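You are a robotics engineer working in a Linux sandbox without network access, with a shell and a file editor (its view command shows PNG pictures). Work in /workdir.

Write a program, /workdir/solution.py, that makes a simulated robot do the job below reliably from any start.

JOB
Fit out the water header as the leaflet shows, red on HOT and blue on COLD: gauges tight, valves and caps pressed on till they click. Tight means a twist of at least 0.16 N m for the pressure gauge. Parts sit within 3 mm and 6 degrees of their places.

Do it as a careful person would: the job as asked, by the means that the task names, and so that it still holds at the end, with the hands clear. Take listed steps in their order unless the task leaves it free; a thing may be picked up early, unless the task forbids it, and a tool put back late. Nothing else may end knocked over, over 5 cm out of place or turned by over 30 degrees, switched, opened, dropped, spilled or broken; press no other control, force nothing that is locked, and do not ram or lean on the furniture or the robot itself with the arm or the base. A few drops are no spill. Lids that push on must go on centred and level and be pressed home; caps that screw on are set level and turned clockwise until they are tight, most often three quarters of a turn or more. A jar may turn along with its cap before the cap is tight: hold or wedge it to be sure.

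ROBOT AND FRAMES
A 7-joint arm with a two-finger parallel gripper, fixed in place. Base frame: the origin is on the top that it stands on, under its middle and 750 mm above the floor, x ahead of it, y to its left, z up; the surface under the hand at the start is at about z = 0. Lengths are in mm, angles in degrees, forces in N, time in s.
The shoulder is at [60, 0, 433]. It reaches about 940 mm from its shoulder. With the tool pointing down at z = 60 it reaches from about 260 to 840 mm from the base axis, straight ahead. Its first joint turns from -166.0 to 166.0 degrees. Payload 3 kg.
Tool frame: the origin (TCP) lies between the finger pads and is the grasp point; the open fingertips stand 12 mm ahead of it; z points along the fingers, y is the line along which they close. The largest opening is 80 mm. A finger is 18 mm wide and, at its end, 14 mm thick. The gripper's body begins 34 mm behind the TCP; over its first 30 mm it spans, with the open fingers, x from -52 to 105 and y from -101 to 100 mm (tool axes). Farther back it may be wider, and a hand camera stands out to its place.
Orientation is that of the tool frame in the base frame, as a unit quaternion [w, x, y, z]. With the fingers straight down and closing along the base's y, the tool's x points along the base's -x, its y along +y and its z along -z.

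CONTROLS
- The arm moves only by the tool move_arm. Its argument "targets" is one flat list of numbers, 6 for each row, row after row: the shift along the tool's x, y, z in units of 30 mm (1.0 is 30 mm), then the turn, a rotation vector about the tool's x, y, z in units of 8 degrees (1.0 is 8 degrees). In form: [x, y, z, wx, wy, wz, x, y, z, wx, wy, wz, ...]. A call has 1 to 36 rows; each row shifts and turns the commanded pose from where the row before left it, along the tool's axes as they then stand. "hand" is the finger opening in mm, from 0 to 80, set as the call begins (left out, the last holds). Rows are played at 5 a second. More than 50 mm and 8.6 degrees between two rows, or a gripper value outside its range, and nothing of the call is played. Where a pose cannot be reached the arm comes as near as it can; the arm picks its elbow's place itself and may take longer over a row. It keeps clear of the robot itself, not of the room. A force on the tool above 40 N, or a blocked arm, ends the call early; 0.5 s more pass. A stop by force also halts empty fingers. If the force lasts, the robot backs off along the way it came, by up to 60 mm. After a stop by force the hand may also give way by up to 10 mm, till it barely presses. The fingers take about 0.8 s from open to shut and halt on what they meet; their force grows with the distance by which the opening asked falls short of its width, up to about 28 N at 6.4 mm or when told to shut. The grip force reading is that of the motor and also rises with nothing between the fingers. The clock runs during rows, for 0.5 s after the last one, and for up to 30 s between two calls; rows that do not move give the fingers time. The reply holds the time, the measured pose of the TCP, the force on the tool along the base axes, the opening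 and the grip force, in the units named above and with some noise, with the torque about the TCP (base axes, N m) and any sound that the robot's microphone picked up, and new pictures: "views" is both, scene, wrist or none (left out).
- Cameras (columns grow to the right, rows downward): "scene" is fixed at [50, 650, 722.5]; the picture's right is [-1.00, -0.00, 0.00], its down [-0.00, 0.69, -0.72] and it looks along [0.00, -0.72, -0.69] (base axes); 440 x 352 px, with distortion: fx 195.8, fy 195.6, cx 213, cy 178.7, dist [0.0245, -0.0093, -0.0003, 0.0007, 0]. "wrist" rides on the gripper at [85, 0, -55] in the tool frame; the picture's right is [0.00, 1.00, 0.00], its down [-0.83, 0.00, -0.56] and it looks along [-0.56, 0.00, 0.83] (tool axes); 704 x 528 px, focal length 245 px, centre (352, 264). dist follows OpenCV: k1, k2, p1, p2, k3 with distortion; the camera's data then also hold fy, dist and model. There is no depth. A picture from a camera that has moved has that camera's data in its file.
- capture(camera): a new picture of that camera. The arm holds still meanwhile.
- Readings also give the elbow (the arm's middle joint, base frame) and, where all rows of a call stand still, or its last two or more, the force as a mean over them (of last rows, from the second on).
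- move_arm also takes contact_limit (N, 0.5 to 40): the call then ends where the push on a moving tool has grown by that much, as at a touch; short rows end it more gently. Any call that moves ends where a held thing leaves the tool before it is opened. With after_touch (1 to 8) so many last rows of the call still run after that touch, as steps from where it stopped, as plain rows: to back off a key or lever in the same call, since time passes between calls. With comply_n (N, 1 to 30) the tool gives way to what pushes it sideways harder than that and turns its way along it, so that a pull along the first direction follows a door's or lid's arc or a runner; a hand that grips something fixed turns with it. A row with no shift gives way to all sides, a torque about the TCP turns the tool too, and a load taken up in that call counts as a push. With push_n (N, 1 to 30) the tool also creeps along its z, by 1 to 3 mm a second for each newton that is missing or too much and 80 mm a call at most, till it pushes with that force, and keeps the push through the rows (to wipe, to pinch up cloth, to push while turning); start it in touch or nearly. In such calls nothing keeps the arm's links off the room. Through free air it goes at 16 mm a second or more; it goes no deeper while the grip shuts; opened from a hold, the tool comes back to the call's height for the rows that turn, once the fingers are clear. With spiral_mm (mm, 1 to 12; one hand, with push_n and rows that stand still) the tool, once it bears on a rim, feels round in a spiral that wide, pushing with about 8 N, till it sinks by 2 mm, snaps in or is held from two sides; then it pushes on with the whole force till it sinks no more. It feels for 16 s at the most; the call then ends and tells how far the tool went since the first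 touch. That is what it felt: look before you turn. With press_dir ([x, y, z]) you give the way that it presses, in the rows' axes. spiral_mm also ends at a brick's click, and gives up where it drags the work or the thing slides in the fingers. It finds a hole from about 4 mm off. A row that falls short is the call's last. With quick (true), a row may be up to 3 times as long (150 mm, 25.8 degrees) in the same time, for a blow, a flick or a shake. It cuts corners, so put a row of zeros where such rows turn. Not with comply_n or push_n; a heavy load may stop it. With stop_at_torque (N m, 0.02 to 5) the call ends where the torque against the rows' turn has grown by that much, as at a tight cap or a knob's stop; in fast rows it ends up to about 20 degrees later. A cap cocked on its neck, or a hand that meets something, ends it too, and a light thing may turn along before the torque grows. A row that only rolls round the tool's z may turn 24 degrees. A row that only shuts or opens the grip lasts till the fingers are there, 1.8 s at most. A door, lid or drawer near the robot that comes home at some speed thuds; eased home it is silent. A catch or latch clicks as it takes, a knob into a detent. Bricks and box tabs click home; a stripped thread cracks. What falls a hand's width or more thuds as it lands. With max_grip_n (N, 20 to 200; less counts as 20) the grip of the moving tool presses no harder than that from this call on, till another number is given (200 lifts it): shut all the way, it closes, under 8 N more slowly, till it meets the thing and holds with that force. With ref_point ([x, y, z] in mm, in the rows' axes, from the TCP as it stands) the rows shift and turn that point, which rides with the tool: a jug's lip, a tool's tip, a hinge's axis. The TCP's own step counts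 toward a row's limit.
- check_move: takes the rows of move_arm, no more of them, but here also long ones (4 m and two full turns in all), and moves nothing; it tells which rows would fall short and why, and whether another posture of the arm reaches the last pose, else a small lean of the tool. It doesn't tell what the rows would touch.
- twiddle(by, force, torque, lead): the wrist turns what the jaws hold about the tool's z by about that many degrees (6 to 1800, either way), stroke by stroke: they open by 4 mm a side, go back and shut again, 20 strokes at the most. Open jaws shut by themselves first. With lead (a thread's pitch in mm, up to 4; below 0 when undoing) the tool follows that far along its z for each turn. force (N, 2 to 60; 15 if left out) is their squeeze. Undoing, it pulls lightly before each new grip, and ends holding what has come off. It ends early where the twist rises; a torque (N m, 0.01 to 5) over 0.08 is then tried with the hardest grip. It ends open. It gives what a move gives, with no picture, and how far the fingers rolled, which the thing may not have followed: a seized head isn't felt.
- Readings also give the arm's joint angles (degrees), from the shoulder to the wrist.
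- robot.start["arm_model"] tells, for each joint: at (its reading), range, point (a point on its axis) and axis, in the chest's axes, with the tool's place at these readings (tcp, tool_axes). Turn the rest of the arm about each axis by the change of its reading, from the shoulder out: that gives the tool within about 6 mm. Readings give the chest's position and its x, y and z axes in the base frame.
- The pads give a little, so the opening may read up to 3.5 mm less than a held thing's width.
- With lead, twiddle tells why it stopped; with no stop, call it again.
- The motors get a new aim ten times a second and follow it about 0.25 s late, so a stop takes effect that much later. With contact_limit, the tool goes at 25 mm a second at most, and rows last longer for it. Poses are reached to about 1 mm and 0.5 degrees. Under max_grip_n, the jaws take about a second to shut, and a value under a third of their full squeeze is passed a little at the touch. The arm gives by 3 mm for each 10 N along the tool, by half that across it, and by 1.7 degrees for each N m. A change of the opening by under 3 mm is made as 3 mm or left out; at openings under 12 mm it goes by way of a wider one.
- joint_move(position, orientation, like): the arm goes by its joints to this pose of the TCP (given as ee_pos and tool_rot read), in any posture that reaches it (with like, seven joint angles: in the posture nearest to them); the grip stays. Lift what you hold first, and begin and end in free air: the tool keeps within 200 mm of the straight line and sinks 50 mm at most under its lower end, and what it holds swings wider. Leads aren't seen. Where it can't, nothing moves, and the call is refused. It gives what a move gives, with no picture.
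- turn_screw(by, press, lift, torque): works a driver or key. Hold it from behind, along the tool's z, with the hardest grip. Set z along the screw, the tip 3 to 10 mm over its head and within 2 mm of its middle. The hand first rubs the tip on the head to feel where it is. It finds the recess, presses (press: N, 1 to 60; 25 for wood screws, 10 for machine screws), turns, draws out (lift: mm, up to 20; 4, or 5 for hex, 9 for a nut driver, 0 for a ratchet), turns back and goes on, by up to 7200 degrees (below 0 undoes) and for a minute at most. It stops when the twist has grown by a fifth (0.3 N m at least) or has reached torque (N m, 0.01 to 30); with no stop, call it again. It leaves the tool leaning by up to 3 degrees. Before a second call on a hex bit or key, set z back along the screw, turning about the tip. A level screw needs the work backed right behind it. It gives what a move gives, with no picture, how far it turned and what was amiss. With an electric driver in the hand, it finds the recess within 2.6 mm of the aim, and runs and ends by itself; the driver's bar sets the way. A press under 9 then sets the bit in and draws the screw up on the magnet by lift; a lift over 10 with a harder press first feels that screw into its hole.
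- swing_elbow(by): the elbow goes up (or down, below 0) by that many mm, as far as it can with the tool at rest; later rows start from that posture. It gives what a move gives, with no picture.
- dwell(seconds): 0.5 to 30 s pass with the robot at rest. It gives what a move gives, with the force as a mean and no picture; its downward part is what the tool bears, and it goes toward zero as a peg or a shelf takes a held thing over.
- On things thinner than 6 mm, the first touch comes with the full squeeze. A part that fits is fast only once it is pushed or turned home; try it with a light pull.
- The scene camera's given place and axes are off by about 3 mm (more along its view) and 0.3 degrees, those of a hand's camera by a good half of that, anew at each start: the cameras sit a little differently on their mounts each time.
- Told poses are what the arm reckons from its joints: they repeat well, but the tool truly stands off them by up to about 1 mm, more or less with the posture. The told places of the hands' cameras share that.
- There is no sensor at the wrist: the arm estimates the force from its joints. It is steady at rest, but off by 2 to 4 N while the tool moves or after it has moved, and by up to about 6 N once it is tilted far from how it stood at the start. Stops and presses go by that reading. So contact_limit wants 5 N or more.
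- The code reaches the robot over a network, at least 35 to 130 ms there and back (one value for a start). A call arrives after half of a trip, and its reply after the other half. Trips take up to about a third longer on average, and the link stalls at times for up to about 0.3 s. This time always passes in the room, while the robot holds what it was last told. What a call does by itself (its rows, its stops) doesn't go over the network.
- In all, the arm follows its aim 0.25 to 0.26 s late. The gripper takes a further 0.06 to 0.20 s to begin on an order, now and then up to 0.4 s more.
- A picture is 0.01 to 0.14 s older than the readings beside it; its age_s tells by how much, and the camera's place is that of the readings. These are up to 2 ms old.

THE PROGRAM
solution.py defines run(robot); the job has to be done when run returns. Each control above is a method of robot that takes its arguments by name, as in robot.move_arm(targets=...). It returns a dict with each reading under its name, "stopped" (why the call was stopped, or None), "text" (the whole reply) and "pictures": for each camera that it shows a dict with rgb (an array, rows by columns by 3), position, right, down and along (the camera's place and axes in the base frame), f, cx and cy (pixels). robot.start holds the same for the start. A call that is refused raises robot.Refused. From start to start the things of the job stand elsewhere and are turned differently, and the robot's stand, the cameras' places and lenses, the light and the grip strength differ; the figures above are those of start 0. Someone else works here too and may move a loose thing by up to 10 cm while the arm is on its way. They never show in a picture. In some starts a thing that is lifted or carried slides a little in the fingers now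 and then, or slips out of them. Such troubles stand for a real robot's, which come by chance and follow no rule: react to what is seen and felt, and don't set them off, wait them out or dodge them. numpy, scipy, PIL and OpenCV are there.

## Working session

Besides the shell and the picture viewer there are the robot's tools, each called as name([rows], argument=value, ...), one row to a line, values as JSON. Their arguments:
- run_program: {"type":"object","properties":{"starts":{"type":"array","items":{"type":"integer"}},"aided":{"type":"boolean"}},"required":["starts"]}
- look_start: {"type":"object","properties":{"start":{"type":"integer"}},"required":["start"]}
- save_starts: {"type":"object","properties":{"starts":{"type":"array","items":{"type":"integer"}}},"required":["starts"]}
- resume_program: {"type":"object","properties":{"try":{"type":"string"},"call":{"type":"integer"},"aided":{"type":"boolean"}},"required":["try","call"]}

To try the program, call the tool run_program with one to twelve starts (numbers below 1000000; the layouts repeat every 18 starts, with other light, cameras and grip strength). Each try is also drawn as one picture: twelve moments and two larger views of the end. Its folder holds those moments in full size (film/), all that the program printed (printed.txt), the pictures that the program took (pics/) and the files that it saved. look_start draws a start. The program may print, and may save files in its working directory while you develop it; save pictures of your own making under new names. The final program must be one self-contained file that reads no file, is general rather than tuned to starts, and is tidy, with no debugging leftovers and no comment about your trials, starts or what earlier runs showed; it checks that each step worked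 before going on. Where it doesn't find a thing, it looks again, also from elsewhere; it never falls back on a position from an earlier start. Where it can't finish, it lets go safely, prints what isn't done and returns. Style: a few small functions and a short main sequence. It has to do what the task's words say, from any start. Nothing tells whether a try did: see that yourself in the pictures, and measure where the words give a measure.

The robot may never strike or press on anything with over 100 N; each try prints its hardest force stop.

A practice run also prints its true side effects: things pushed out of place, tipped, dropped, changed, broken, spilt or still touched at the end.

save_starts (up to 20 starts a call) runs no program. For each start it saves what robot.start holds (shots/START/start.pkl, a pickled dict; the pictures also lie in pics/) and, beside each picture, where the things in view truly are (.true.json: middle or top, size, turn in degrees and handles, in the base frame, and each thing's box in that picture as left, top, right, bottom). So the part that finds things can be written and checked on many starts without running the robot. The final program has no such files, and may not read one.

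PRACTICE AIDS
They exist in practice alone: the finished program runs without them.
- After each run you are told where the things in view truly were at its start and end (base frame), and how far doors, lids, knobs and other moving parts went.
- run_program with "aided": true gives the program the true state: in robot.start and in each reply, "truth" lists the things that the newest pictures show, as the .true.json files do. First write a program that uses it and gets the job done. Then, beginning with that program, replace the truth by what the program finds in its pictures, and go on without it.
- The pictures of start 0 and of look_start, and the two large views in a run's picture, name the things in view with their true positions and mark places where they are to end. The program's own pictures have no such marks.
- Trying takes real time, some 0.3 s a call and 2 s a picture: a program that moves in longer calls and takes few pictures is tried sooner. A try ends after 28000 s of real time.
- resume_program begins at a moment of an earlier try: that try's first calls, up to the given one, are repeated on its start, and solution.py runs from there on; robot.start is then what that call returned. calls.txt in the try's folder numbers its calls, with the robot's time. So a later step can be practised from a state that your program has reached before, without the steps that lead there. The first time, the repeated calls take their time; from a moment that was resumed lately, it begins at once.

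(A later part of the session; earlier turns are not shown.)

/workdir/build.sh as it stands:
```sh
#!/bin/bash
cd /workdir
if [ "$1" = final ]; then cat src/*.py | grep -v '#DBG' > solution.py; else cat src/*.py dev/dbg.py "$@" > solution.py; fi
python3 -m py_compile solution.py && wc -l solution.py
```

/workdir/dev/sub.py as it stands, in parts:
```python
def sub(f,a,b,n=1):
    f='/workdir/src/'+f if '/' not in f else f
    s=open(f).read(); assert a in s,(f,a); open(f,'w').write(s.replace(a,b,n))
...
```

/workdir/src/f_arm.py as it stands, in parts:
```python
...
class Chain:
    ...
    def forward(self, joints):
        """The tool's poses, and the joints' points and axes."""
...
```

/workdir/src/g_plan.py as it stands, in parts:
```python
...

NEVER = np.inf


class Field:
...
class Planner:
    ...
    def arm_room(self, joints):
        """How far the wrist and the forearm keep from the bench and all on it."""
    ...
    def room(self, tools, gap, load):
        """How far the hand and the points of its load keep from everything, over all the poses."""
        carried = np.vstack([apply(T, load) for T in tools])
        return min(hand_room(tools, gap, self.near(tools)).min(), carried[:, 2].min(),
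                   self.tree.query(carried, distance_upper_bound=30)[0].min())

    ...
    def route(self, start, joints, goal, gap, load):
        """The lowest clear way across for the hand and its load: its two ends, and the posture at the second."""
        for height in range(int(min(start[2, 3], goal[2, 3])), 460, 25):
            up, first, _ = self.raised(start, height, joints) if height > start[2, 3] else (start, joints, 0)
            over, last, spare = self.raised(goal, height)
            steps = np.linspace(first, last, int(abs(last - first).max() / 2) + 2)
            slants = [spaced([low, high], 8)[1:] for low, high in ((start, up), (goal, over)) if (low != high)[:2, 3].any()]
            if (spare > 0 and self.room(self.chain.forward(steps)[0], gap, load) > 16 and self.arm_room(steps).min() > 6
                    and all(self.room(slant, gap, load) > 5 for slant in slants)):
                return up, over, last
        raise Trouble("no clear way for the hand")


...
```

run_program(starts=[12,5,2,16], aided=true)

```text
start 12: the program crashed; ended at 19 s after 17 calls; force stops 0; side effects: none; picture: runs/026_start12/film.png
truly, at the start (base frame, mm): red pipe stub middle [435.0, 100.0, 45.0], turned -90.0 degrees; red pipe stub middle [435.0, 150.0, 45.0], turned -90.0 degrees; red pipe stub middle [435.0, 200.0, 45.0], turned -90.0 degrees; blue pipe stub middle [421.0, -411.0, 45.0], turned -92.0 degrees; blue pipe stub middle [420.0, -461.0, 45.0], turned -92.0 degrees; blue pipe stub middle [418.0, -511.0, 45.0], turned -92.0 degrees; red valve middle [285.0, -162.0, 11.0], turned -121.0 degrees; test cap middle [204.0, 113.0, 14.0], turned 132.0 degrees; red valve middle [272.0, -65.0, 11.0], turned -70.0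 degrees; test cap middle [403.0, 330.0, 14.0], turned -29.0 degrees; red valve middle [522.0, 178.0, 11.0], turned -178.0 degrees; test cap middle [434.0, 408.0, 14.0], turned 125.0 degrees; blue valve middle [90.0, -385.0, 11.0], turned 86.0 degrees; test cap middle [189.0, -67.0, 14.0], turned 89.0 degrees; blue valve middle [496.0, -409.0, 11.0], turned 150.0 degrees; test cap middle [319.0, -316.0, 14.0], turned 109.0 degrees
truly, at the end (base frame, mm): red pipe stub middle [435.0, 100.0, 45.0], turned -90.0 degrees; red pipe stub middle [435.0, 150.0, 45.0], turned -90.0 degrees; red pipe stub middle [435.0, 200.0, 45.0], turned -90.0 degrees; blue pipe stub middle [421.0, -411.0, 45.0], turned -92.0 degrees; blue pipe stub middle [420.0, -461.0, 45.0], turned -92.0 degrees; blue pipe stub middle [418.0, -511.0, 45.0], turned -92.0 degrees; red valve middle [285.0, -162.0, 11.0], turned -121.0 degrees; test cap middle [204.0, 113.0, 14.0], turned 132.0 degrees; red valve middle [272.0, -65.0, 11.0], turned -70.0 degrees; test cap middle [403.0, 330.0, 14.0], turned -29.0 degrees; red valve middle [522.0, 178.0, 11.0], turned -178.0 degrees; test cap middle [434.0, 408.0, 14.0], turned 125.0 degrees; blue valve middle [90.0, -385.0, 11.0], turned 86.0 degrees; test cap middle [189.0, -67.0, 14.0], turned 89.0 degrees; blue valve middle [496.0, -409.0, 11.0], turned 150.0 degrees; test cap middle [319.0, -316.0, 14.0], turned 109.0 degrees
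Stopped: no clear way for the hand. Not done: all steps
Traceback (most recent call last):
  File "solution.py", line 1632, in run
    f.travel(f.scene.header@hand_pose((40,-110,300),90,0),80); l=f.arm.call('capture',camera='wrist')
    ~~~~~~~~^^^^^^^^^^^^^^^^^^^^^^^^^^^^^^^^^^^^^^^^^^^^^^^^^
  File "solution.py", line 1240, in travel
    up, over, joints = planner.route(arm.aim, arm.joints, goal, gap, load)
                       ~~~~~~~~~~~~~^^^^^^^^^^^^^^^^^^^^^^^^^^^^^^^^^^^^^^
  File "solution.py", line 1095, in route
    raise Trouble("no clear way for the hand")
<run_path>.Trouble: no clear way for the hand

start 5: the program ran to its end; ended at 1382 s after 769 calls; force stops 1, the hardest at 40 N; side effects: none; picture: runs/026_start5/film.png
truly, at the start (base frame, mm): red pipe stub middle [284.0, 271.0, 45.0], turned -51.0 degrees; red pipe stub middle [252.0, 310.0, 45.0], turned -51.0 degrees; red pipe stub middle [221.0, 349.0, 45.0], turned -51.0 degrees; blue pipe stub middle [628.0, -76.0, 45.0], turned -51.0 degrees; blue pipe stub middle [659.0, -115.0, 45.0], turned -51.0 degrees; blue pipe stub middle [691.0, -153.0, 45.0], turned -51.0 degrees; red valve middle [287.0, -38.0, 11.0], turned 126.0 degrees; test cap middle [212.0, 192.0, 14.0], turned 96.0 degrees; red valve middle [170.0, 435.0, 11.0], turned 48.0 degrees; test cap middle [319.0, 337.0, 14.0], turned -87.0 degrees; red valve middle [132.0, 270.0, 11.0], turned -157.0 degrees; test cap middle [-55.0, 263.0, 14.0], turned 82.0 degrees; blue valve middle [574.0, -191.0, 11.0], turned -5.0 degrees; test cap middle [462.0, -51.0, 14.0], turned 109.0 degrees; blue valve middle [383.0, -219.0, 11.0], turned -123.0 degrees; test cap middle [381.0, 32.0, 14.0],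 turned 84.0 degrees
truly, at the end (base frame, mm): red pipe stub middle [500.0, 111.0, 134.0], turned -3.0 degrees; red pipe stub middle [446.0, 164.0, 134.0], turned -44.0 degrees; red pipe stub middle [393.0, 217.0, 134.0], turned -18.0 degrees; blue pipe stub middle [335.0, 158.0, 134.0], turned -152.0 degrees; blue pipe stub middle [387.0, 105.0, 134.0], turned 74.0 degrees; blue pipe stub middle [440.0, 52.0, 134.0], turned -120.0 degrees; red valve middle [390.0, 213.0, 85.0], turned -43.0 degrees; test cap middle [335.0, 158.0, 170.0], turned 99.0 degrees; red valve middle [443.0, 160.0, 85.0], turned -45.0 degrees; test cap middle [387.0, 105.0, 170.0], turned -111.0 degrees; red valve middle [496.0, 107.0, 85.0], turned -44.0 degrees; test cap middle [440.0, 52.0, 170.0], turned -92.0 degrees; blue valve middle [330.0, 154.0, 85.0], turned -45.0 degrees; test cap middle [500.0, 111.0, 170.0], turned 107.0 degrees; blue valve middle [436.0, 48.0, 85.0], turned -45.0 degrees; test cap middle [393.0, 217.0, 170.0], turned 124.0 degrees
MOVED cap [ 551.72 -347.06   13.6 ]
All parts are fitted.
calls 769 t 1382.1 cpu 123

start 2: the program crashed; ended at 19 s after 16 calls; force stops 0; side effects: none; picture: runs/026_start2/film.png
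truly, at the start (base frame, mm): red pipe stub middle [166.0, 449.0, 45.0], turned -45.0 degrees; red pipe stub middle [131.0, 484.0, 45.0], turned -45.0 degrees; red pipe stub middle [95.0, 520.0, 45.0], turned -45.0 degrees; blue pipe stub middle [508.0, 85.0, 45.0], turned -45.0 degrees; blue pipe stub middle [543.0, 50.0, 45.0], turned -45.0 degrees; blue pipe stub middle [579.0, 15.0, 45.0], turned -45.0 degrees; red valve middle [191.0, 206.0, 11.0], turned -109.0 degrees; test cap middle [42.0, 329.0, 14.0], turned -72.0 degrees; red valve middle [93.0, 632.0, 11.0], turned -87.0 degrees; test cap middle [244.0, 460.0, 14.0], turned 42.0 degrees; red valve middle [205.0, 524.0, 11.0], turned -90.0 degrees; test cap middle [-63.0, 400.0, 14.0], turned 99.0 degrees; blue valve middle [560.0, 156.0, 11.0], turned -46.0 degrees; test cap middle [373.0, 86.0, 14.0], turned 79.0 degrees; blue valve middle [698.0, 20.0, 11.0], turned -5.0 degrees; test cap middle [267.0, 90.0, 14.0], turned 77.0 degrees
truly, at the end (base frame, mm): red pipe stub middle [166.0, 449.0, 45.0], turned -45.0 degrees; red pipe stub middle [131.0, 484.0, 45.0], turned -45.0 degrees; red pipe stub middle [95.0, 520.0, 45.0], turned -45.0 degrees; blue pipe stub middle [508.0, 85.0, 45.0], turned -45.0 degrees; blue pipe stub middle [543.0, 50.0, 45.0], turned -45.0 degrees; blue pipe stub middle [579.0, 15.0, 45.0], turned -45.0 degrees; red valve middle [191.0, 206.0, 11.0], turned -109.0 degrees; test cap middle [42.0, 329.0, 14.0], turned -72.0 degrees; red valve middle [93.0, 632.0, 11.0], turned -87.0 degrees; test cap middle [244.0, 460.0, 14.0], turned 42.0 degrees; red valve middle [205.0, 524.0, 11.0], turned -90.0 degrees; test cap middle [-63.0, 400.0, 14.0], turned 99.0 degrees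; blue valve middle [560.0, 156.0, 11.0], turned -46.0 degrees; test cap middle [373.0, 86.0, 14.0], turned 79.0 degrees; blue valve middle [698.0, 20.0, 11.0], turned -5.0 degrees; test cap middle [267.0, 90.0, 14.0], turned 77.0 degrees
Stopped: no clear way for the hand. Not done: all steps
Traceback (most recent call last):
  File "solution.py", line 1632, in run
    f.travel(f.scene.header@hand_pose((40,-110,300),90,0),80); l=f.arm.call('capture',camera='wrist')
    ~~~~~~~~^^^^^^^^^^^^^^^^^^^^^^^^^^^^^^^^^^^^^^^^^^^^^^^^^
  File "solution.py", line 1240, in travel
    up, over, joints = planner.route(arm.aim, arm.joints, goal, gap, load)
                       ~~~~~~~~~~~~~^^^^^^^^^^^^^^^^^^^^^^^^^^^^^^^^^^^^^^
  File "solution.py", line 1095, in route
    raise Trouble("no clear way for the hand")
<run_path>.Trouble: no clear way for the hand

start 16: the program crashed; ended at 21 s after 16 calls; force stops 0; side effects: none; picture: runs/026_start16/film.png
truly, at the start (base frame, mm): red pipe stub middle [233.0, 280.0, 45.0], turned -55.0 degrees; red pipe stub middle [205.0, 321.0, 45.0], turned -55.0 degrees; red pipe stub middle [176.0, 362.0, 45.0], turned -55.0 degrees; blue pipe stub middle [581.0, -32.0, 45.0], turned -52.0 degrees; blue pipe stub middle [612.0, -71.0, 45.0], turned -52.0 degrees; blue pipe stub middle [643.0, -110.0, 45.0], turned -52.0 degrees; red valve middle [13.0, 426.0, 11.0], turned 55.0 degrees; test cap middle [251.0, -55.0, 14.0], turned 68.0 degrees; red valve middle [296.0, 365.0, 11.0], turned 143.0 degrees; red valve middle [188.0, 117.0, 11.0], turned -83.0 degrees; test cap middle [79.0, 447.0, 14.0], turned -100.0 degrees; blue valve middle [700.0, -212.0, 11.0], turned 127.0 degrees; test cap middle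 [345.0, 23.0, 14.0], turned -61.0 degrees; blue valve middle [763.0, -122.0, 11.0], turned 156.0 degrees; test cap middle [514.0, -293.0, 14.0], turned -11.0 degrees; blue valve middle [638.0, 33.0, 11.0], turned 77.0 degrees
truly, at the end (base frame, mm): red pipe stub middle [233.0, 280.0, 45.0], turned -55.0 degrees; red pipe stub middle [205.0, 321.0, 45.0], turned -55.0 degrees; red pipe stub middle [176.0, 362.0, 45.0], turned -55.0 degrees; blue pipe stub middle [581.0, -32.0, 45.0], turned -52.0 degrees; blue pipe stub middle [612.0, -71.0, 45.0], turned -52.0 degrees; blue pipe stub middle [643.0, -110.0, 45.0], turned -52.0 degrees; red valve middle [13.0, 426.0, 11.0], turned 55.0 degrees; test cap middle [251.0, -55.0, 14.0], turned 68.0 degrees; red valve middle [296.0, 365.0, 11.0], turned 143.0 degrees; test cap middle [20.0, 324.0, 14.0], turned -10.0 degrees; red valve middle [188.0, 117.0, 11.0], turned -83.0 degrees; test cap middle [79.0, 447.0, 14.0], turned -100.0 degrees; blue valve middle [700.0, -212.0, 11.0], turned 127.0 degrees; test cap middle [345.0, 23.0, 14.0], turned -61.0 degrees; blue valve middle [763.0, -122.0, 11.0], turned 156.0 degrees; test cap middle [514.0, -293.0, 14.0], turned -11.0 degrees
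Stopped: no clear way for the hand. Not done: all steps
Traceback (most recent call last):
  File "solution.py", line 1632, in run
    f.travel(f.scene.header@hand_pose((40,-110,300),90,0),80); l=f.arm.call('capture',camera='wrist')
    ~~~~~~~~^^^^^^^^^^^^^^^^^^^^^^^^^^^^^^^^^^^^^^^^^^^^^^^^^
  File "solution.py", line 1240, in travel
    up, over, joints = planner.route(arm.aim, arm.joints, goal, gap, load)
                       ~~~~~~~~~~~~~^^^^^^^^^^^^^^^^^^^^^^^^^^^^^^^^^^^^^^
  File "solution.py", line 1095, in route
    raise Trouble("no clear way for the hand")
<run_path>.Trouble: no clear way for the hand
```

```bash
cd /workdir && for s in 12 2 16; do echo == $s; cat runs/026_start$s/log.txt | cut -c1-220; done; cat dev/lib.py
```

```text
== 12
 #1 move_arm {'hand': 80.0} t 0.8 p [ 442.3 -198.4  324.9] F [0.0, 0.0, 0.0] gap 80.0 j [ 20 -16 -48 148 -17  44 -15]  
 #2 move_arm {} t 1.9 p [ 441.9 -198.5  400.3] F [1.4, -1.0, -1.2] gap 80.0 j [ 17 -24 -42 142 -19  58 -12]  
 #3 joint_move {} t 4.0 p [ 326.9 -350.7  417.4] F [1.2, 0.1, -0.2] gap 80.0 j [-29 -15 -21 135  -9  65  -6]  
 #4 joint_move {} t 6.0 p [ 176.6 -434.5  400. ] F [2.5, -1.6, -1.5] gap 80.0 j [-72  -6  -2 128   0  73   0]  
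 #5 picture 1
 #6 joint_move {} t 8.0 p [ 417.  -273.8  399.6] F [0.9, -1.5, -1.9] gap 80.0 j [-40  -6   2 128   0  73   0]  
 #7 picture 2
 #8 joint_move {} t 10.0 p [510.5   0.3 399.8] F [-0.6, -2.9, -1.1] gap 80.0 j [ -2  -6   2 128   0  73   0]  
 #9 picture 3
 #10 joint_move {} t 11.8 p [416.7 274.5 399.7] F [-0.2, -1.0, -1.6] gap 80.0 j [ 33  -6   5 128   0  73   0]  
 #11 picture 4
 #12 joint_move {} t 13.8 p [176.2 434.6 400. ] F [1.7, -1.7, -1.1] gap 80.0 j [ 72  -6   3 128   0  73   0]  
 #13 picture 5
 #14 joint_move {} t 15.7 p [-112.8  416.   400.1] F [1.9, 0.5, 0.2] gap 80.0 j [106  -6   6 128   1  73   0]  
 #15 picture 6
 #16 move_arm {} t 17.8 p [-112.1  415.9  420.1] F [0.4, -0.3, 0.4] gap 80.0 j [106  -7   7 126   1  76  -1]  
Stopped: no clear way for the hand. Not done: all steps
 #17 move_arm {} t 19.1 p [-112.3  415.7  424.9] F [1.1, 0.2, -0.5] gap 80.0 j [106  -8   7 126   1  76  -1]  
== 2
 #1 move_arm {'hand': 80.0} t 0.8 p [480.1 -70.1 354. ] F [0.0, -0.1, 0.0] gap 80.1 j [ -2 -15  -7 147  -2  48  -8]  
 #2 move_arm {} t 2.2 p [479.8 -70.2 399.8] F [-1.0, 0.8, -0.9] gap 80.1 j [ -3 -19  -7 144  -3  55  -7]  
 #3 joint_move {} t 4.0 p [ 383.4 -296.5  400.4] F [-0.4, 0.3, 0.8] gap 80.1 j [-37 -13  -5 136  -2  64  -4]  
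 #4 joint_move {} t 5.9 p [ 175.8 -434.8  399.5] F [1.5, 2.3, 0.2] gap 80.1 j [-74  -6  -1 128   0  73   0]  
 #5 picture 1
 #6 joint_move {} t 8.2 p [ 417.4 -273.3  400.3] F [-0.6, -0.5, 0.2] gap 80.1 j [-38  -6   1 128   0  73   0]  
 #7 picture 2
 #8 joint_move {} t 10.4 p [510.    0.6 400. ] F [-1.6, -0.1, 1.1] gap 80.1 j [  0  -6   0 128   0  73   0]  
 #9 picture 3
 #10 joint_move {} t 12.4 p [416.5 274.5 399.9] F [-0.5, 1.0, 1.3] gap 80.1 j [ 35  -6   3 128   0  73   0]  
 #11 picture 4
 #12 joint_move {} t 14.4 p [175.4 435.3 399.8] F [0.1, -0.2, -1.2] gap 80.1 j [ 72  -6   3 128   0  73   0]  
 #13 picture 5
 #14 joint_move {} t 16.4 p [-112.7  415.4  399.5] F [0.8, 0.5, -0.1] gap 80.1 j [108  -6   4 128   0  73   0]  
 #15 picture 6
 #16 move_arm {} t 18.8 p [-112.1  415.6  420. ] F [-0.5, 3.4, 0.4] gap 80.1 j [108  -7   5 126   1  76  -1]  
Stopped: no clear way for the hand. Not done: all steps
== 16
 #1 move_arm {'hand': 80.0} t 0.8 p [423.5 298.5 364.5] F [0.0, 0.0, 0.0] gap 80.0 j [ 36  -8   3 139   0  50  39]  
 #2 move_arm {} t 1.8 p [423.6 298.6 399.8] F [-0.2, 0.4, 1.0] gap 80.0 j [ 36 -11   3 136   1  55  39]  
 #3 joint_move {} t 4.3 p [ 499.2 -141.6  398.1] F [-0.8, 2.0, 0.7] gap 80.0 j [-18  -8   1 132   0  64  19]  
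 #4 joint_move {} t 6.8 p [ 176.4 -435.5  399.9] F [0.0, 1.2, -0.4] gap 80.0 j [-72  -6  -3 128   0  73   0]  
 #5 picture 1
 #6 joint_move {} t 9.6 p [ 416.8 -274.4  399.8] F [-2.2, 0.1, 0.7] gap 80.0 j [-41  -6   3 128   0  73   0]  
 #7 picture 2
 #8 joint_move {} t 11.5 p [509.6   0.  400.3] F [-1.3, 0.1, 1.1] gap 80.0 j [ -3  -6   3 128   0  73   0]  
 #9 picture 3
 #10 joint_move {} t 13.5 p [416.1 273.8 400.5] F [-0.4, 0.1, 0.2] gap 80.0 j [ 36  -6   2 128   0  73   0]  
 #11 picture 4
 #12 joint_move {} t 16.2 p [177.1 433.9 400.2] F [-1.1, 0.6, 0.9] gap 80.0 j [ 71  -6   3 128   0  73   0]  
 #13 picture 5
 #14 joint_move {} t 18.2 p [-111.9  415.1  400.1] F [0.4, 0.7, -0.8] gap 80.0 j [108  -6   4 128   0  73   0]  
 #15 picture 6
 #16 move_arm {} t 21.2 p [-112.4  416.   419.9] F [-0.5, 1.3, 0.2] gap 80.0 j [108  -7   5 126   1  76   0]  
Stopped: no clear way for the hand. Not done: all steps
import sys,glob,json,os
src=''.join(open(f).read() for f in sorted(glob.glob('/workdir/src/*.py')))
exec(compile(src,'allsrc','exec'))
np.set_printoptions(precision=2,suppress=True,linewidth=160)
def loadpic(path):
    c=json.load(open(path+'.json')); c['rgb']=cv2.imread(path+'.png')[:,:,::-1].copy(); return c
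def pics(run):
    return [f[:-4] for f in sorted(glob.glob(f'/workdir/runs/{run}/pics/*wrist.png'),key=lambda f:int(os.path.basename(f).split('_')[0]))]
def overlay(view,items,sc=2,crop=None,found=False,gain=1.2):
    im=cv2.resize(np.clip(view.rgb[:,:,::-1]*255*gain,0,255).astype(np.uint8),None,fx=sc,fy=sc,interpolation=cv2.INTER_CUBIC)
    for shape,T in items:
        pts,out,a,b=shape.outline(apply(inverse(T),view.camera[:3,3]),view.focal)
        for p in view.project(apply(T,pts)):
            if abs(p).max()<2000: cv2.circle(im,tuple((((p+.5)*sc-.5)*16).astype(int)),8,(0,255,0),-1,cv2.LINE_AA,4)
        if found:
            P,q,n,w=find_borders(view,shape,T,3)
            for p in q[w>.3]: cv2.circle(im,tuple((((p+.5)*sc-.5)*16).astype(int)),8,(255,0,255),-1,cv2.LINE_AA,4)
    if crop: im=im[int(crop[1]*sc):int(crop[3]*sc),int(crop[0]*sc):int(crop[2]*sc)]
    return im
def grid(ims,nc,name='a'):
    ims=list(ims)
    while len(ims)%nc: ims.append(ims[0]*0)
    cv2.imwrite(f'/workdir/view/{name}.png',np.vstack([np.hstack(ims[i:i+nc]) for i in range(0,len(ims),nc)]))
def runof(n): return f'009_start{n}' if n<9 else f'010_start{n}'
def views(n,sel=slice(None)):
    P=[loadpic(p) for p in pics(runof(n))]; g=grey_of(P[1:7]); return [View(p,80,g) for p in P[sel]]
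HPOS={0:(418.13,134.39,44.86),1:(452.95,169.27,44.95),2:(312.53,313.02,45.02),3:(200.05,441.2,90),4:(522.45,100.5,45.11),5:(420.83,134.5,44.92),6:(415.75,205.48,45.17),7:(438.76,-250,0),8:(438.88,98.12,0),9:(441.65,-199.56,.19),10:(437.24,98.88,0),11:(454.71,169.43,45),12:(439.88,-99.74,.09),13:(517.67,97.64,44.82),14:(486.81,133.72,45.06),15:(440.51,-150.51,0),16:(380.13,169.5,45.11),17:(441.1,-248.65,.22)}
def H0(n): x,y,a=HPOS[n]; return pose((x,y,0),Z*(a-90))
import pickle
CAL=pickle.load(open('/workdir/dev/calib.pkl','rb'))
def cviews(n,sel=slice(None)):
    V=views(n,sel)
    for v in V: v.set_mount(CAL[n][1])
    return V
def truth(n):
    out={}
    for f in glob.glob(f'/workdir/shots/{n}/pics/*.true.json'):
        t=json.load(open(f)); t=t['things'] if isinstance(t,dict) else t
        for x in t: out[(x['name'],tuple(x.get('centre',x.get('top',[]))))]=x
    return list(out.values())
def compare(scene,n):
    tr=truth(n); used=set(); out=[]
    for t in scene.loose:
        c=t.centre; best=min(tr,key=lambda x:np.linalg.norm(np.array(x['centre'])-c))
        e=np.linalg.norm(np.array(best['centre'])[:2]-c[:2])
        ok=e<(9 if 'valve' in t.kind.name else 3) and all(w in best['name'] for w in t.kind.name.split())
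        if ok and 'valve' in t.kind.name: ok=abs(wrapped(heading(t.pose[:,2])-best['yaw']+90))<6 and abs(t.tilt-90)<10
        elif ok: ok=t.tilt<3
        if ok: used.add(id(best))
        elif e>30 and (t.tilt<1 and t.kind in (GAUGE,CAP) or t.kind is VALVES[BLUE] and abs(t.tilt-90)<5): pass
        elif t.kind is RACK and e<3: pass
        else: out.append(f'{t.kind.name} {c.round()} tilt {t.tilt:.0f}'+(f' (near {best["name"]} {e:.1f})' if e<30 else ''))
    return out,[(x['name'],x['centre']) for x in tr if id(x) not in used]

def leaflet(n):
    f=f'/workdir/dev/leaf{n}.pkl'
    if not os.path.exists(f): pickle.dump(find_leaflet(cviews(n,slice(1,10)),CAL[n][0]),open(f,'wb'))
    return pickle.load(open(f,'rb'))
KINDS={k.name:k for k in KIT}
def runlog(run):
    P=pickle.load(open(f'/workdir/runs/{run}/pics.pkl','rb')); F=pics(run)[1:]
    for p,f in zip(P,F): p['file']=f
    return P
def viewof(p): return View(loadpic(p['file']),p['gap'],p['grey'],p['mount'])
def sceneof(p,run):
    S=Scene(p['header'],np.eye(4)); S.furniture=pickle.load(open(f'/workdir/runs/{run}/survey.pkl','rb'))[4]
    S.loose=[Thing(KINDS[a],T) for a,T in p['loose']]; S.fitted=[Thing(KINDS[a],T) for a,T in p['fitted']]
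    if p['held']: S.held=Thing(KINDS[p['held'][0]],p['held'][3])
    return S
def truth_near(p,kind,c):
    t=[x for x in p['truth'] or [] if all(w in x['name'] for w in kind.name.split())]
    return min(t,key=lambda x:np.linalg.norm(np.array(x['centre'])-c),default=None)
```

```bash
cd /workdir && grep -n -i -B6 -A3 "refus" runs/022_start5/log.txt | cut -c1-330 | head -60; grep -n -i "refus" runs/022_start5/calls.txt | head; grep -n "40 N\|force" runs/026_start5/log.txt | grep -v twiddle | cut -c1-300 | head
```

```text
921-   on seat 0.96 0.49 0.69
922-   seen cap on COLD outlet 2 [-0.02 -0.28  1.81] [0.22 0.51 3.72]
923-take cap on COLD outlet 3 [-424.31 -243.29   13.56] 0 [ 16. 271.  15.   0.   0.  18.] 6.9 True
924- #753 move_arm {'hand': 44.0} t 1305.2 p [ -0.  -40.9 219.8] F [2.7, -0.1, -2.4] gap 43.5 j [ 29  -3 -10 157 -10  40 -14]  
925- #754 joint_move {} t 1307.2 p [-188.4  -22.9  197.9] F [1.9, -1.2, -1.8] gap 43.5 j [ 45  -1   6 160  -2  35 -66]  
926- #755 joint_move {} t 1309.3 p [-344.2 -103.2  178.1] F [4.0, -0.7, -1.4] gap 43.5 j [  59    1   22  163    4   30 -117]  
927:REFUSED [  59.3    1.3   22.3  163.     3.6   30.  -117.3] [ 112.82    3.23    0.2   165.83   12.79   25.47 -170.61]
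928- #756 move_arm {} t 1314.5 p [-425.4 -242.7  160.1] F [3.4, -1.4, -1.7] gap 43.5 j [  14   46   76  160  -66   50 -117]  
929- #757 swing_elbow {'by': 200} t 1316.6 p [-425.5 -242.6  160. ] F [2.8, -1.3, -1.1] gap 43.5 j [  45    8   62  166   -6   25 -158]  {'out of reach, approached as far as the arm can': 'row 1'}
930- #758 move_arm {} t 1317.9 p [-425.5 -242.4   84.8] F [1.7, -2.1, -0.2] gap 43.5 j [  71   27   27  159  -42   16 -132]  
931- #759 picture 100
932- #760 move_arm {} t 1319.1 p [-424.6 -243.6   69.6] F [1.6, -2.0, 0.1] gap 43.5 j [  75   30   22  157  -46   14 -129]  
933- #761 move_arm {'contact_limit': 8} t 1321.9 p [-424.8 -242.9   19.9] F [1.7, -1.6, 0.4] gap 43.5 j [  85   40   11  151  -54    8 -122]  
934- #762 move_arm {'hand': 0.0} t 1323.6 p [-424.7 -242.8   20. ] F [1.8, -1.1, -0.1] gap 24.9 j [  85   40   11  151  -54    8 -122]  
935- #763 move_arm {} t 1325.3 p [-424.4 -243.1   49.6] F [1.3, -0.6, -3.3] gap 24.9 j [  79   34   17  155  -51   11 -126]  
936- #764 move_arm {} t 1328.4 p [-424.3 -243.   199.1] F [2.2, -0.9, -2.5] gap 24.9 j [   5   46   89  162  -58   55 -121]  
937:REFUSED [   5.2   46.    88.6  162.4  -57.6   54.6 -120.9] [   5.12   22.54   44.27  158.97  -14.5    43.29 -124.28]
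938- #765 move_arm {} t 1331.6 p [-230.8 -127.7  125.5] F [0.9, -1.2, -0.7] gap 24.9 j [ -20   41   60  157  -42   53 -104]  
939- #766 swing_elbow {'by': 200} t 1333.4 p [-231.3 -127.9  125.6] F [2.2, -1.5, -2.1] gap 24.9 j [  22   18   31  159   -3   42 -133]  {'out of reach, approached as far as the arm can': 'row 1'}
940- #767 joint_move {} t 1335.2 p [-24.1 -36.  188.1] F [-6.1, 8.1, 7.6] gap 24.1 j [   8    4   10  157   29   36 -138] the force on the tool passed its limit at 40 N (the readings are from after the stop); the {'heard': 'thud', 'stops so far': '1, the hardest at 40 N'}
53: #49 move_arm {'contact_limit': 5} t 86.5 p [ 431.5 -247.1   19.4] F [2.4, -0.2, 1.5] gap 25.2 j [-44  53   8 115   6  -2 -31] stopped in row 11: the force on the tool changed by as much as was asked; the commanded po 
73: #66 move_arm {'contact_limit': 5} t 116.2 p [ 414.8 -445.2   20.7] F [1.5, -0.1, 0.4] gap 24.9 j [-55  51   0 111   0  18 -10] stopped in row 10: the force on the tool changed by as much as was asked; the commanded po 
92: #82 move_arm {'contact_limit': 5} t 144.0 p [-445.2 -104.    19.4] F [1.6, 0.7, -0.3] gap 24.9 j [ 83  41   6 134  32  31  12] stopped in row 11: the force on the tool changed by as much as was asked; the commanded po 
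118: #104 move_arm {'contact_limit': 7} t 191.9 p [165.   42.   93.7] F [2.4, 1.4, 0.8] gap 49.0 j [  6  33   0 132   0  15 -39] stopped in row 11: the force on the tool changed by as much as was asked; the commanded po 
148: #127 move_arm {'contact_limit': 5} t 307.4 p [ 173.7 -447.2   31.7] F [2.2, 0.0, -0.7] gap 49.0 j [ -67   36    1  143   98   30 -180] stopped in row 11: the force on the tool changed by as much as was asked; the commanded po 
172: #147 move_arm {'contact_limit': 7} t 339.6 p [164.8 -41.9  93. ] F [2.7, 0.5, -0.3] gap 49.3 j [ -2  29   1 144   0   8 -45] stopped in row 10: the force on the tool changed by as much as was asked; the commanded po 
201: #169 move_arm {'contact_limit': 5} t 451.3 p [ 534.5 -371.3   51. ] F [2.0, -1.2, 0.3] gap 24.9 j [ -60   64    7   81   57   50 -131] stopped in row 12: the force on the tool changed by as much as was asked; the commanded po 
225: #189 move_arm {'contact_limit': 7} t 483.1 p [-75.4  41.6 122.6] F [1.4, -1.2, -1.3] gap 23.2 j [ 31  20   1 154  -2   5 -11] stopped in row 9: the force on the tool changed by as much as was asked; the commanded pos 
256: #213 move_arm {'contact_limit': 5} t 519.8 p [ 175.3 -469.4   20.6] F [1.0, 0.0, 0.9] gap 27.0 j [-76  40  14 144  60   6  10] stopped in row 11: the force on the tool changed by as much as was asked; the commanded po 
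277: #231 move_arm {'contact_limit': 5} t 549.5 p [ 176.6 -450.8   51.4] F [1.8, -0.1, -0.9] gap 24.6 j [ -78   38    4  134   39   48 -171] stopped in row 11: the force on the tool changed by as much as was asked; the commanded po 
```

View /workdir/runs/026_start5/film.png

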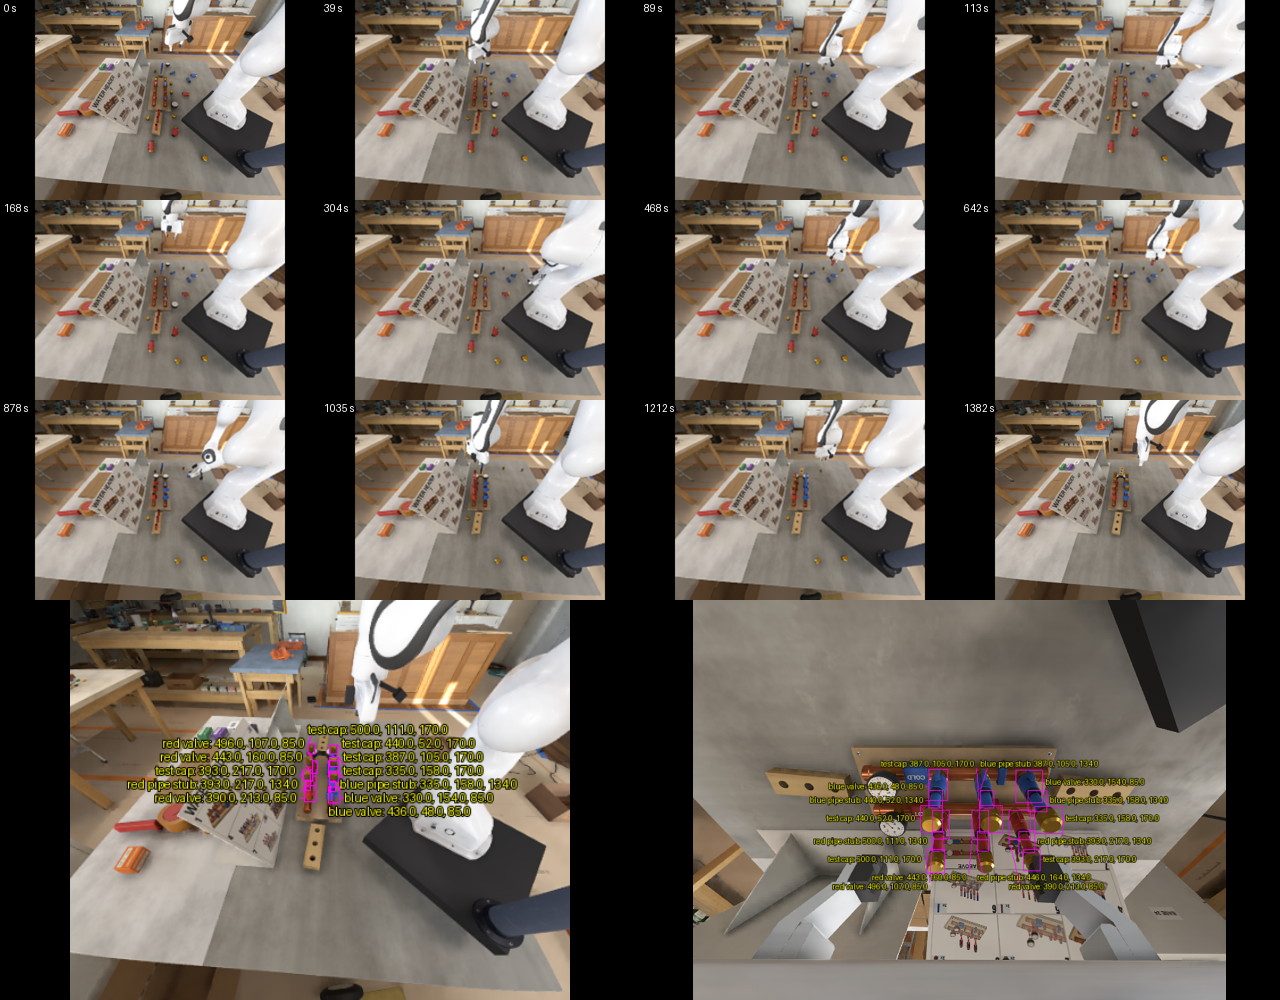

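```bash
cd /workdir && grep -n -B8 -A6 "passed its limit" runs/026_start5/log.txt | cut -c1-250; grep -n -B4 -A12 "MOVED" runs/026_start5/log.txt | cut -c1-220; grep -n "^take\|^clear" runs/026_start5/log.txt | cut -c1-200
```

```text
301- #251 move_arm {} t 580.4 p [  0.4  42.  132.8] F [2.0, -0.5, -1.6] gap 23.2 j [ 21  20   1 150   0  10 -22]  
302- #252 move_arm {'contact_limit': 7} t 583.2 p [  0.4  42.4 119.4] F [1.9, -0.2, -0.6] gap 23.2 j [ 22  22   1 150   0   8 -22] stopped in row 11: the force on the tool changed by as much as was asked; the commanded po 
303-   foot 67.14565364837523 mouth 72.5 seat 56.5
304- #253 move_arm {} t 584.4 p [  0.4  42.4 118.6] F [0.5, -0.5, 4.6] gap 23.2 j [ 21  22   1 150   0   8 -22]  
305- #254 move_arm {} t 585.6 p [  0.2  42.2 114.6] F [1.5, 0.4, 2.7] gap 23.2 j [ 22  23   1 149   0   7 -22]  
306- #255 move_arm {} t 586.8 p [  0.2  42.4 114. ] F [0.4, -0.3, 8.0] gap 23.2 j [ 22  23   1 149   0   7 -22]  
307- #256 move_arm {} t 588.0 p [  0.2  42.5 112.8] F [-1.3, -0.7, 13.6] gap 23.2 j [ 22  24   1 149   0   7 -22]  
308- #257 move_arm {} t 589.3 p [  0.1  42.6 112.2] F [-1.5, -0.2, 17.7] gap 23.2 j [ 21  24   1 149   0   7 -22]  
309: #258 move_arm {} t 590.4 p [  0.2  42.5 108.6] F [1.7, 0.8, -0.5] gap 23.2 j [ 22  24   1 149   0   6 -22] stopped in row 3: the force on the tool passed its limit at 40 N (the readings are from af {'heard': 'snap', 'stops so far': '1, the harde
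310-   pressed 56.342679905475926 snap -0.5
311- #259 move_arm {} t 591.4 p [  0.1  42.6 108.6] F [1.7, 0.7, -1.0] gap 23.2 j [ 22  24   1 149   0   6 -22]  {'stops so far': '1, the hardest at 40 N'}
312- #260 move_arm {'hand': 43.0} t 592.5 p [  0.2  42.5 108.5] F [2.6, 0.4, -1.2] gap 43.2 j [ 22  24   1 149   0   6 -22]  {'stops so far': '1, the hardest at 40 N'}
313- #261 move_arm {} t 594.1 p [  0.8  42.4 153.3] F [2.1, 0.2, -2.4] gap 43.2 j [ 21  16   2 151   0  13 -22]  {'stops so far': '1, the hardest at 40 N'}
314- #262 picture 37
315-   on seat 0.86 0.88 0.58
771- #616 joint_move {} t 1139.3 p [ 435.6 -244.9   85.1] F [0.9, -1.1, -0.8] gap 44.1 j [-35  44   0 112   1  25  32]  {'stops so far': '1, the hardest at 40 N'}
772- #617 move_arm {} t 1140.3 p [ 435.6 -244.9   84.9] F [0.8, -1.1, -1.1] gap 44.1 j [-35  44   0 112   1  25  32]  {'stops so far': '1, the hardest at 40 N'}
773- #618 picture 81
774-   closer 0.0 0.01
775:MOVED cap [ 551.72 -347.06   13.6 ]
776-take cap on HOT outlet 1 [ 415.01 -445.18   13.6 ] 0 [ 16. -92.   0.   0.   0.  18.] 0.1 True
777- #619 joint_move {} t 1144.5 p [ 414.8 -445.4   84.6] F [3.2, 0.1, -0.3] gap 44.1 j [-55  41   0 116   0  22  37]  {'stops so far': '1, the hardest at 40 N'}
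778- #620 move_arm {} t 1145.6 p [ 414.7 -445.4   84.6] F [3.2, 0.1, -0.3] gap 44.1 j [-55  41   0 116   0  22  37]  {'stops so far': '1, the hardest at 40 N'}
779- #621 picture 82
780-   closer 1.47 1.47
781- #622 move_arm {} t 1146.8 p [ 415.1 -445.8   70. ] F [1.3, -0.4, 0.7] gap 44.1 j [-55  44   0 115   0  21  37]  {'stops so far': '1, the hardest at 40 N'}
782- #623 move_arm {'contact_limit': 8} t 1149.9 p [ 414.8 -445.1   20.7] F [2.6, -1.6, 0.9] gap 44.1 j [-54  51   0 112   0  18  37]  {'stops so far': '1, the hardest at 40 N'}
783- #624 move_arm {'hand': 0.0} t 1151.4 p [ 414.8 -445.1   20.7] F [2.5, -1.6, 1.0] gap 24.6 j [-54  51   0 112   0  18  37]  {'stops so far': '1, the hardest at 40 N'}
784- #625 move_arm {} t 1153.0 p [ 414.8 -444.9   50.6] F [1.8, -0.6, -3.2] gap 24.6 j [-54  46   0 114   0  20  37]  {'stops so far': '1, the hardest at 40 N'}
785- #626 move_arm {} t 1154.5 p [ 414.7 -444.8  125.2] F [2.5, -1.5, -2.2] gap 24.6 j [-54  36  -1 119   1  26  36]  {'stops so far': '1, the hardest at 40 N'}
786- #627 joint_move {} t 1156.6 p [254.2 -67.4 189.2] F [1.3, -2.4, -2.1] gap 24.6 j [-10  18   0 138   1  25  13]  {'stops so far': '1, the hardest at 40 N'}
787- #628 joint_move {} t 1158.6 p [-75.4  41.9 225.7] F [2.9, -0.4, -2.4] gap 24.6 j [ 27  -1   6 157   0  24 -10]  {'stops so far': '1, the hardest at 40 N'}
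37:clear cap [162.3  -99.32  13.54] (16.5, 47.14460236409341, 15, 0, 2.5, 10)
56:clear cap [ 46.25 -97.81  13.56] (16.5, 49.022608265191074, 0, 0, 0, 18)
76:clear cap [-186.42 -104.39   13.56] (16.5, 35.88541938549937, -30, 0, 0, 18)
95:take gauge on HOT [482.84 -71.87  19.25] 0 [ 28. 102.   0.   0.   0.  18.] 0.0 True
128:take gauge on COLD [ -98.1  -113.28   19.48] 0 [ 28. 218.  30.   0.   0.  18.] 14.6 False
151:take gauge on COLD [ 175.13 -444.27   19.4 ] 0 [ 28. 240.   0.   0.   0.  18.] 1.0 True
182:take red valve on HOT outlet 1 [  34.14 -214.86   13.97] 91 [ 48.  37. -45.   0.   0.  18.] 8.5 False
204:take red valve on HOT outlet 1 [ 535.85 -365.75   28.5 ] 0 [ 48. 275.   0.   0.   0.  18.] 0.1 True
240:take red valve on HOT outlet 2 [-387.41   32.71   14.24] 91 [  5. 139. -15.   0.   0.  18.] 12.3 False
259:take red valve on HOT outlet 2 [ 175.33 -445.12   13.7 ] 90 [ 48.  45. -45.   0.   0.  18.] 8.0 False
280:take red valve on HOT outlet 2 [ 174.83 -445.31   28.5 ] 0 [ 48. 305.   0.   0.   0.  18.] 1.5 True
317:take red valve on HOT outlet 3 [-295.42 -100.9    14.1 ] 91 [ 48. 114. -45.  -8.   0.  10.] 17.1 False
339:take red valve on HOT outlet 3 [ 535.   -364.54   28.5 ] 0 [ 48. 312.   0.   0.   0.  18.] 0.0 True
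375:take blue valve on COLD outlet 1 [ 336.77 -121.66   14.4 ] 90 [ 48. -95. -45.   0.   0.  18.] 8.0 False
395:take blue valve on COLD outlet 1 [ 335.02 -164.23   28.5 ] 0 [ 48. 305. -15.   0.   0.  18.] 3.7 True
429:take blue valve on COLD outlet 2 [ 224.96 -268.79   13.56] 90 [ 48. 328.   0.   0.   0.  18.] 10.1 False
434:take blue valve on COLD outlet 2 [ 304.82 -334.82   13.52] 90 [52. 40.  0.  0.  0. 18.] 10.6 False
451:take blue valve on COLD outlet 2 [ 275.17 -425.73   13.67] 90 [ 48.  44. -45.   0.   0.  18.] 8.0 False
472:take blue valve on COLD outlet 2 [ 274.8  -424.98   28.5 ] 0 [ 48. 245.   0.   0.   0.  18.] 2.8 True
508:take blue valve on COLD outlet 3 [ 225.34 -269.05   14.47] 90 [  5. 328.   0.   0.   0.  18.] 11.0 False
524:take blue valve on COLD outlet 3 [ 295.13 -283.25   13.7 ] 90 [ 48.  88. -45.   0.   0.  18.] 8.0 False
546:take blue valve on COLD outlet 3 [ 295.23 -284.38   28.5 ] 0 [ 48. 261.   0.   0.   0.  18.] 0.4 True
583:take red stub on HOT outlet 1 [-290.35   12.94   45.03] 0 [ 69. 369.   0.   0.   0.  18.] 0.4 True
615:take red stub on HOT outlet 2 [-240.61    7.86   45.08] 0 [ 69. 399.   0.   0.   0.  18.] 0.9 True
645:take red stub on HOT outlet 3 [-190.87    2.77   45.13] 0 [ 69. 354.   0.   0.   0.  18.] 1.7 True
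679:take blue stub on COLD outlet 1 [297.62   0.11  45.11] 0 [ 69. 144. -15.   0.   0.  18.] 3.8 True
710:take blue stub on COLD outlet 2 [347.38  -4.79  45.07] 0 [ 69. 279. -15.   0.   0.  18.] 2.9 True
738:take blue stub on COLD outlet 3 [397.14  -9.68  45.02] 0 [ 69. 129.   0.   0.   0.  18.] 0.6 True
768:take cap on HOT outlet 1 [ 435.39 -244.9    13.6 ] 0 [ 16. -68.   0.   0.   0.  18.] 0.1 True
776:take cap on HOT outlet 1 [ 415.01 -445.18   13.6 ] 0 [ 16. -92.   0.   0.   0.  18.] 0.1 True
805:take cap on HOT outlet 2 [360.89  63.17  13.55] 0 [16. 69.  0.  0.  0. 18.] 0.0 True
837:take cap on HOT outlet 3 [ 391.69 -215.35   13.58] 0 [ 16. 338.   0.   0.   0.  18.] 0.0 True
865:take cap on COLD outlet 1 [-445.08 -105.99   13.6 ] 0 [ 16.  51. -15.   0.   0.  18.] 3.7 True
893:take cap on COLD outlet 2 [-212.39   73.69   13.61] 0 [16. 66.  0.  0.  0. 18.] 4.2 True
932:take cap on COLD outlet 3 [-424.4  -243.04   13.59] 0 [ 16. 259.  30.   0.   0.  18.] 7.9 True
```

```bash
cd /workdir && cat dev/sub.py && python3 - <<'E'
exec(open('/workdir/dev/sub.py').read())
sub('g_plan.py','''            if (spare > 0 and self.room(self.chain.forward(steps)[0], gap, load) > 16 and self.arm_room(steps).min() > 6
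                    and all(self.room(slant, gap, load) > 5 for slant in slants)):
                return up, over, last''','''            if spare > 0 and all(self.room(slant, gap, load) > 5 for slant in slants):
                if height > ABOVE_ALL or (self.room(self.chain.forward(steps)[0], gap, load) > 16
                                          and self.arm_room(steps).min() > 6):
                    return up, over, last''')
sub('g_plan.py','''NEVER = np.inf
''','''NEVER = np.inf
ABOVE_ALL = 395
''')
E
./build.sh
```

```text
def sub(f,a,b,n=1):
    f='/workdir/src/'+f if '/' not in f else f
    s=open(f).read(); assert a in s,(f,a); open(f,'w').write(s.replace(a,b,n))
def swap(f,start,end,new):
    f='/workdir/src/'+f if '/' not in f else f
    s=open(f).read(); i=s.index(start); j=s.index(end,i+1) if end else len(s); open(f,'w').write(s[:i]+new+s[j:])
1635 solution.py
```

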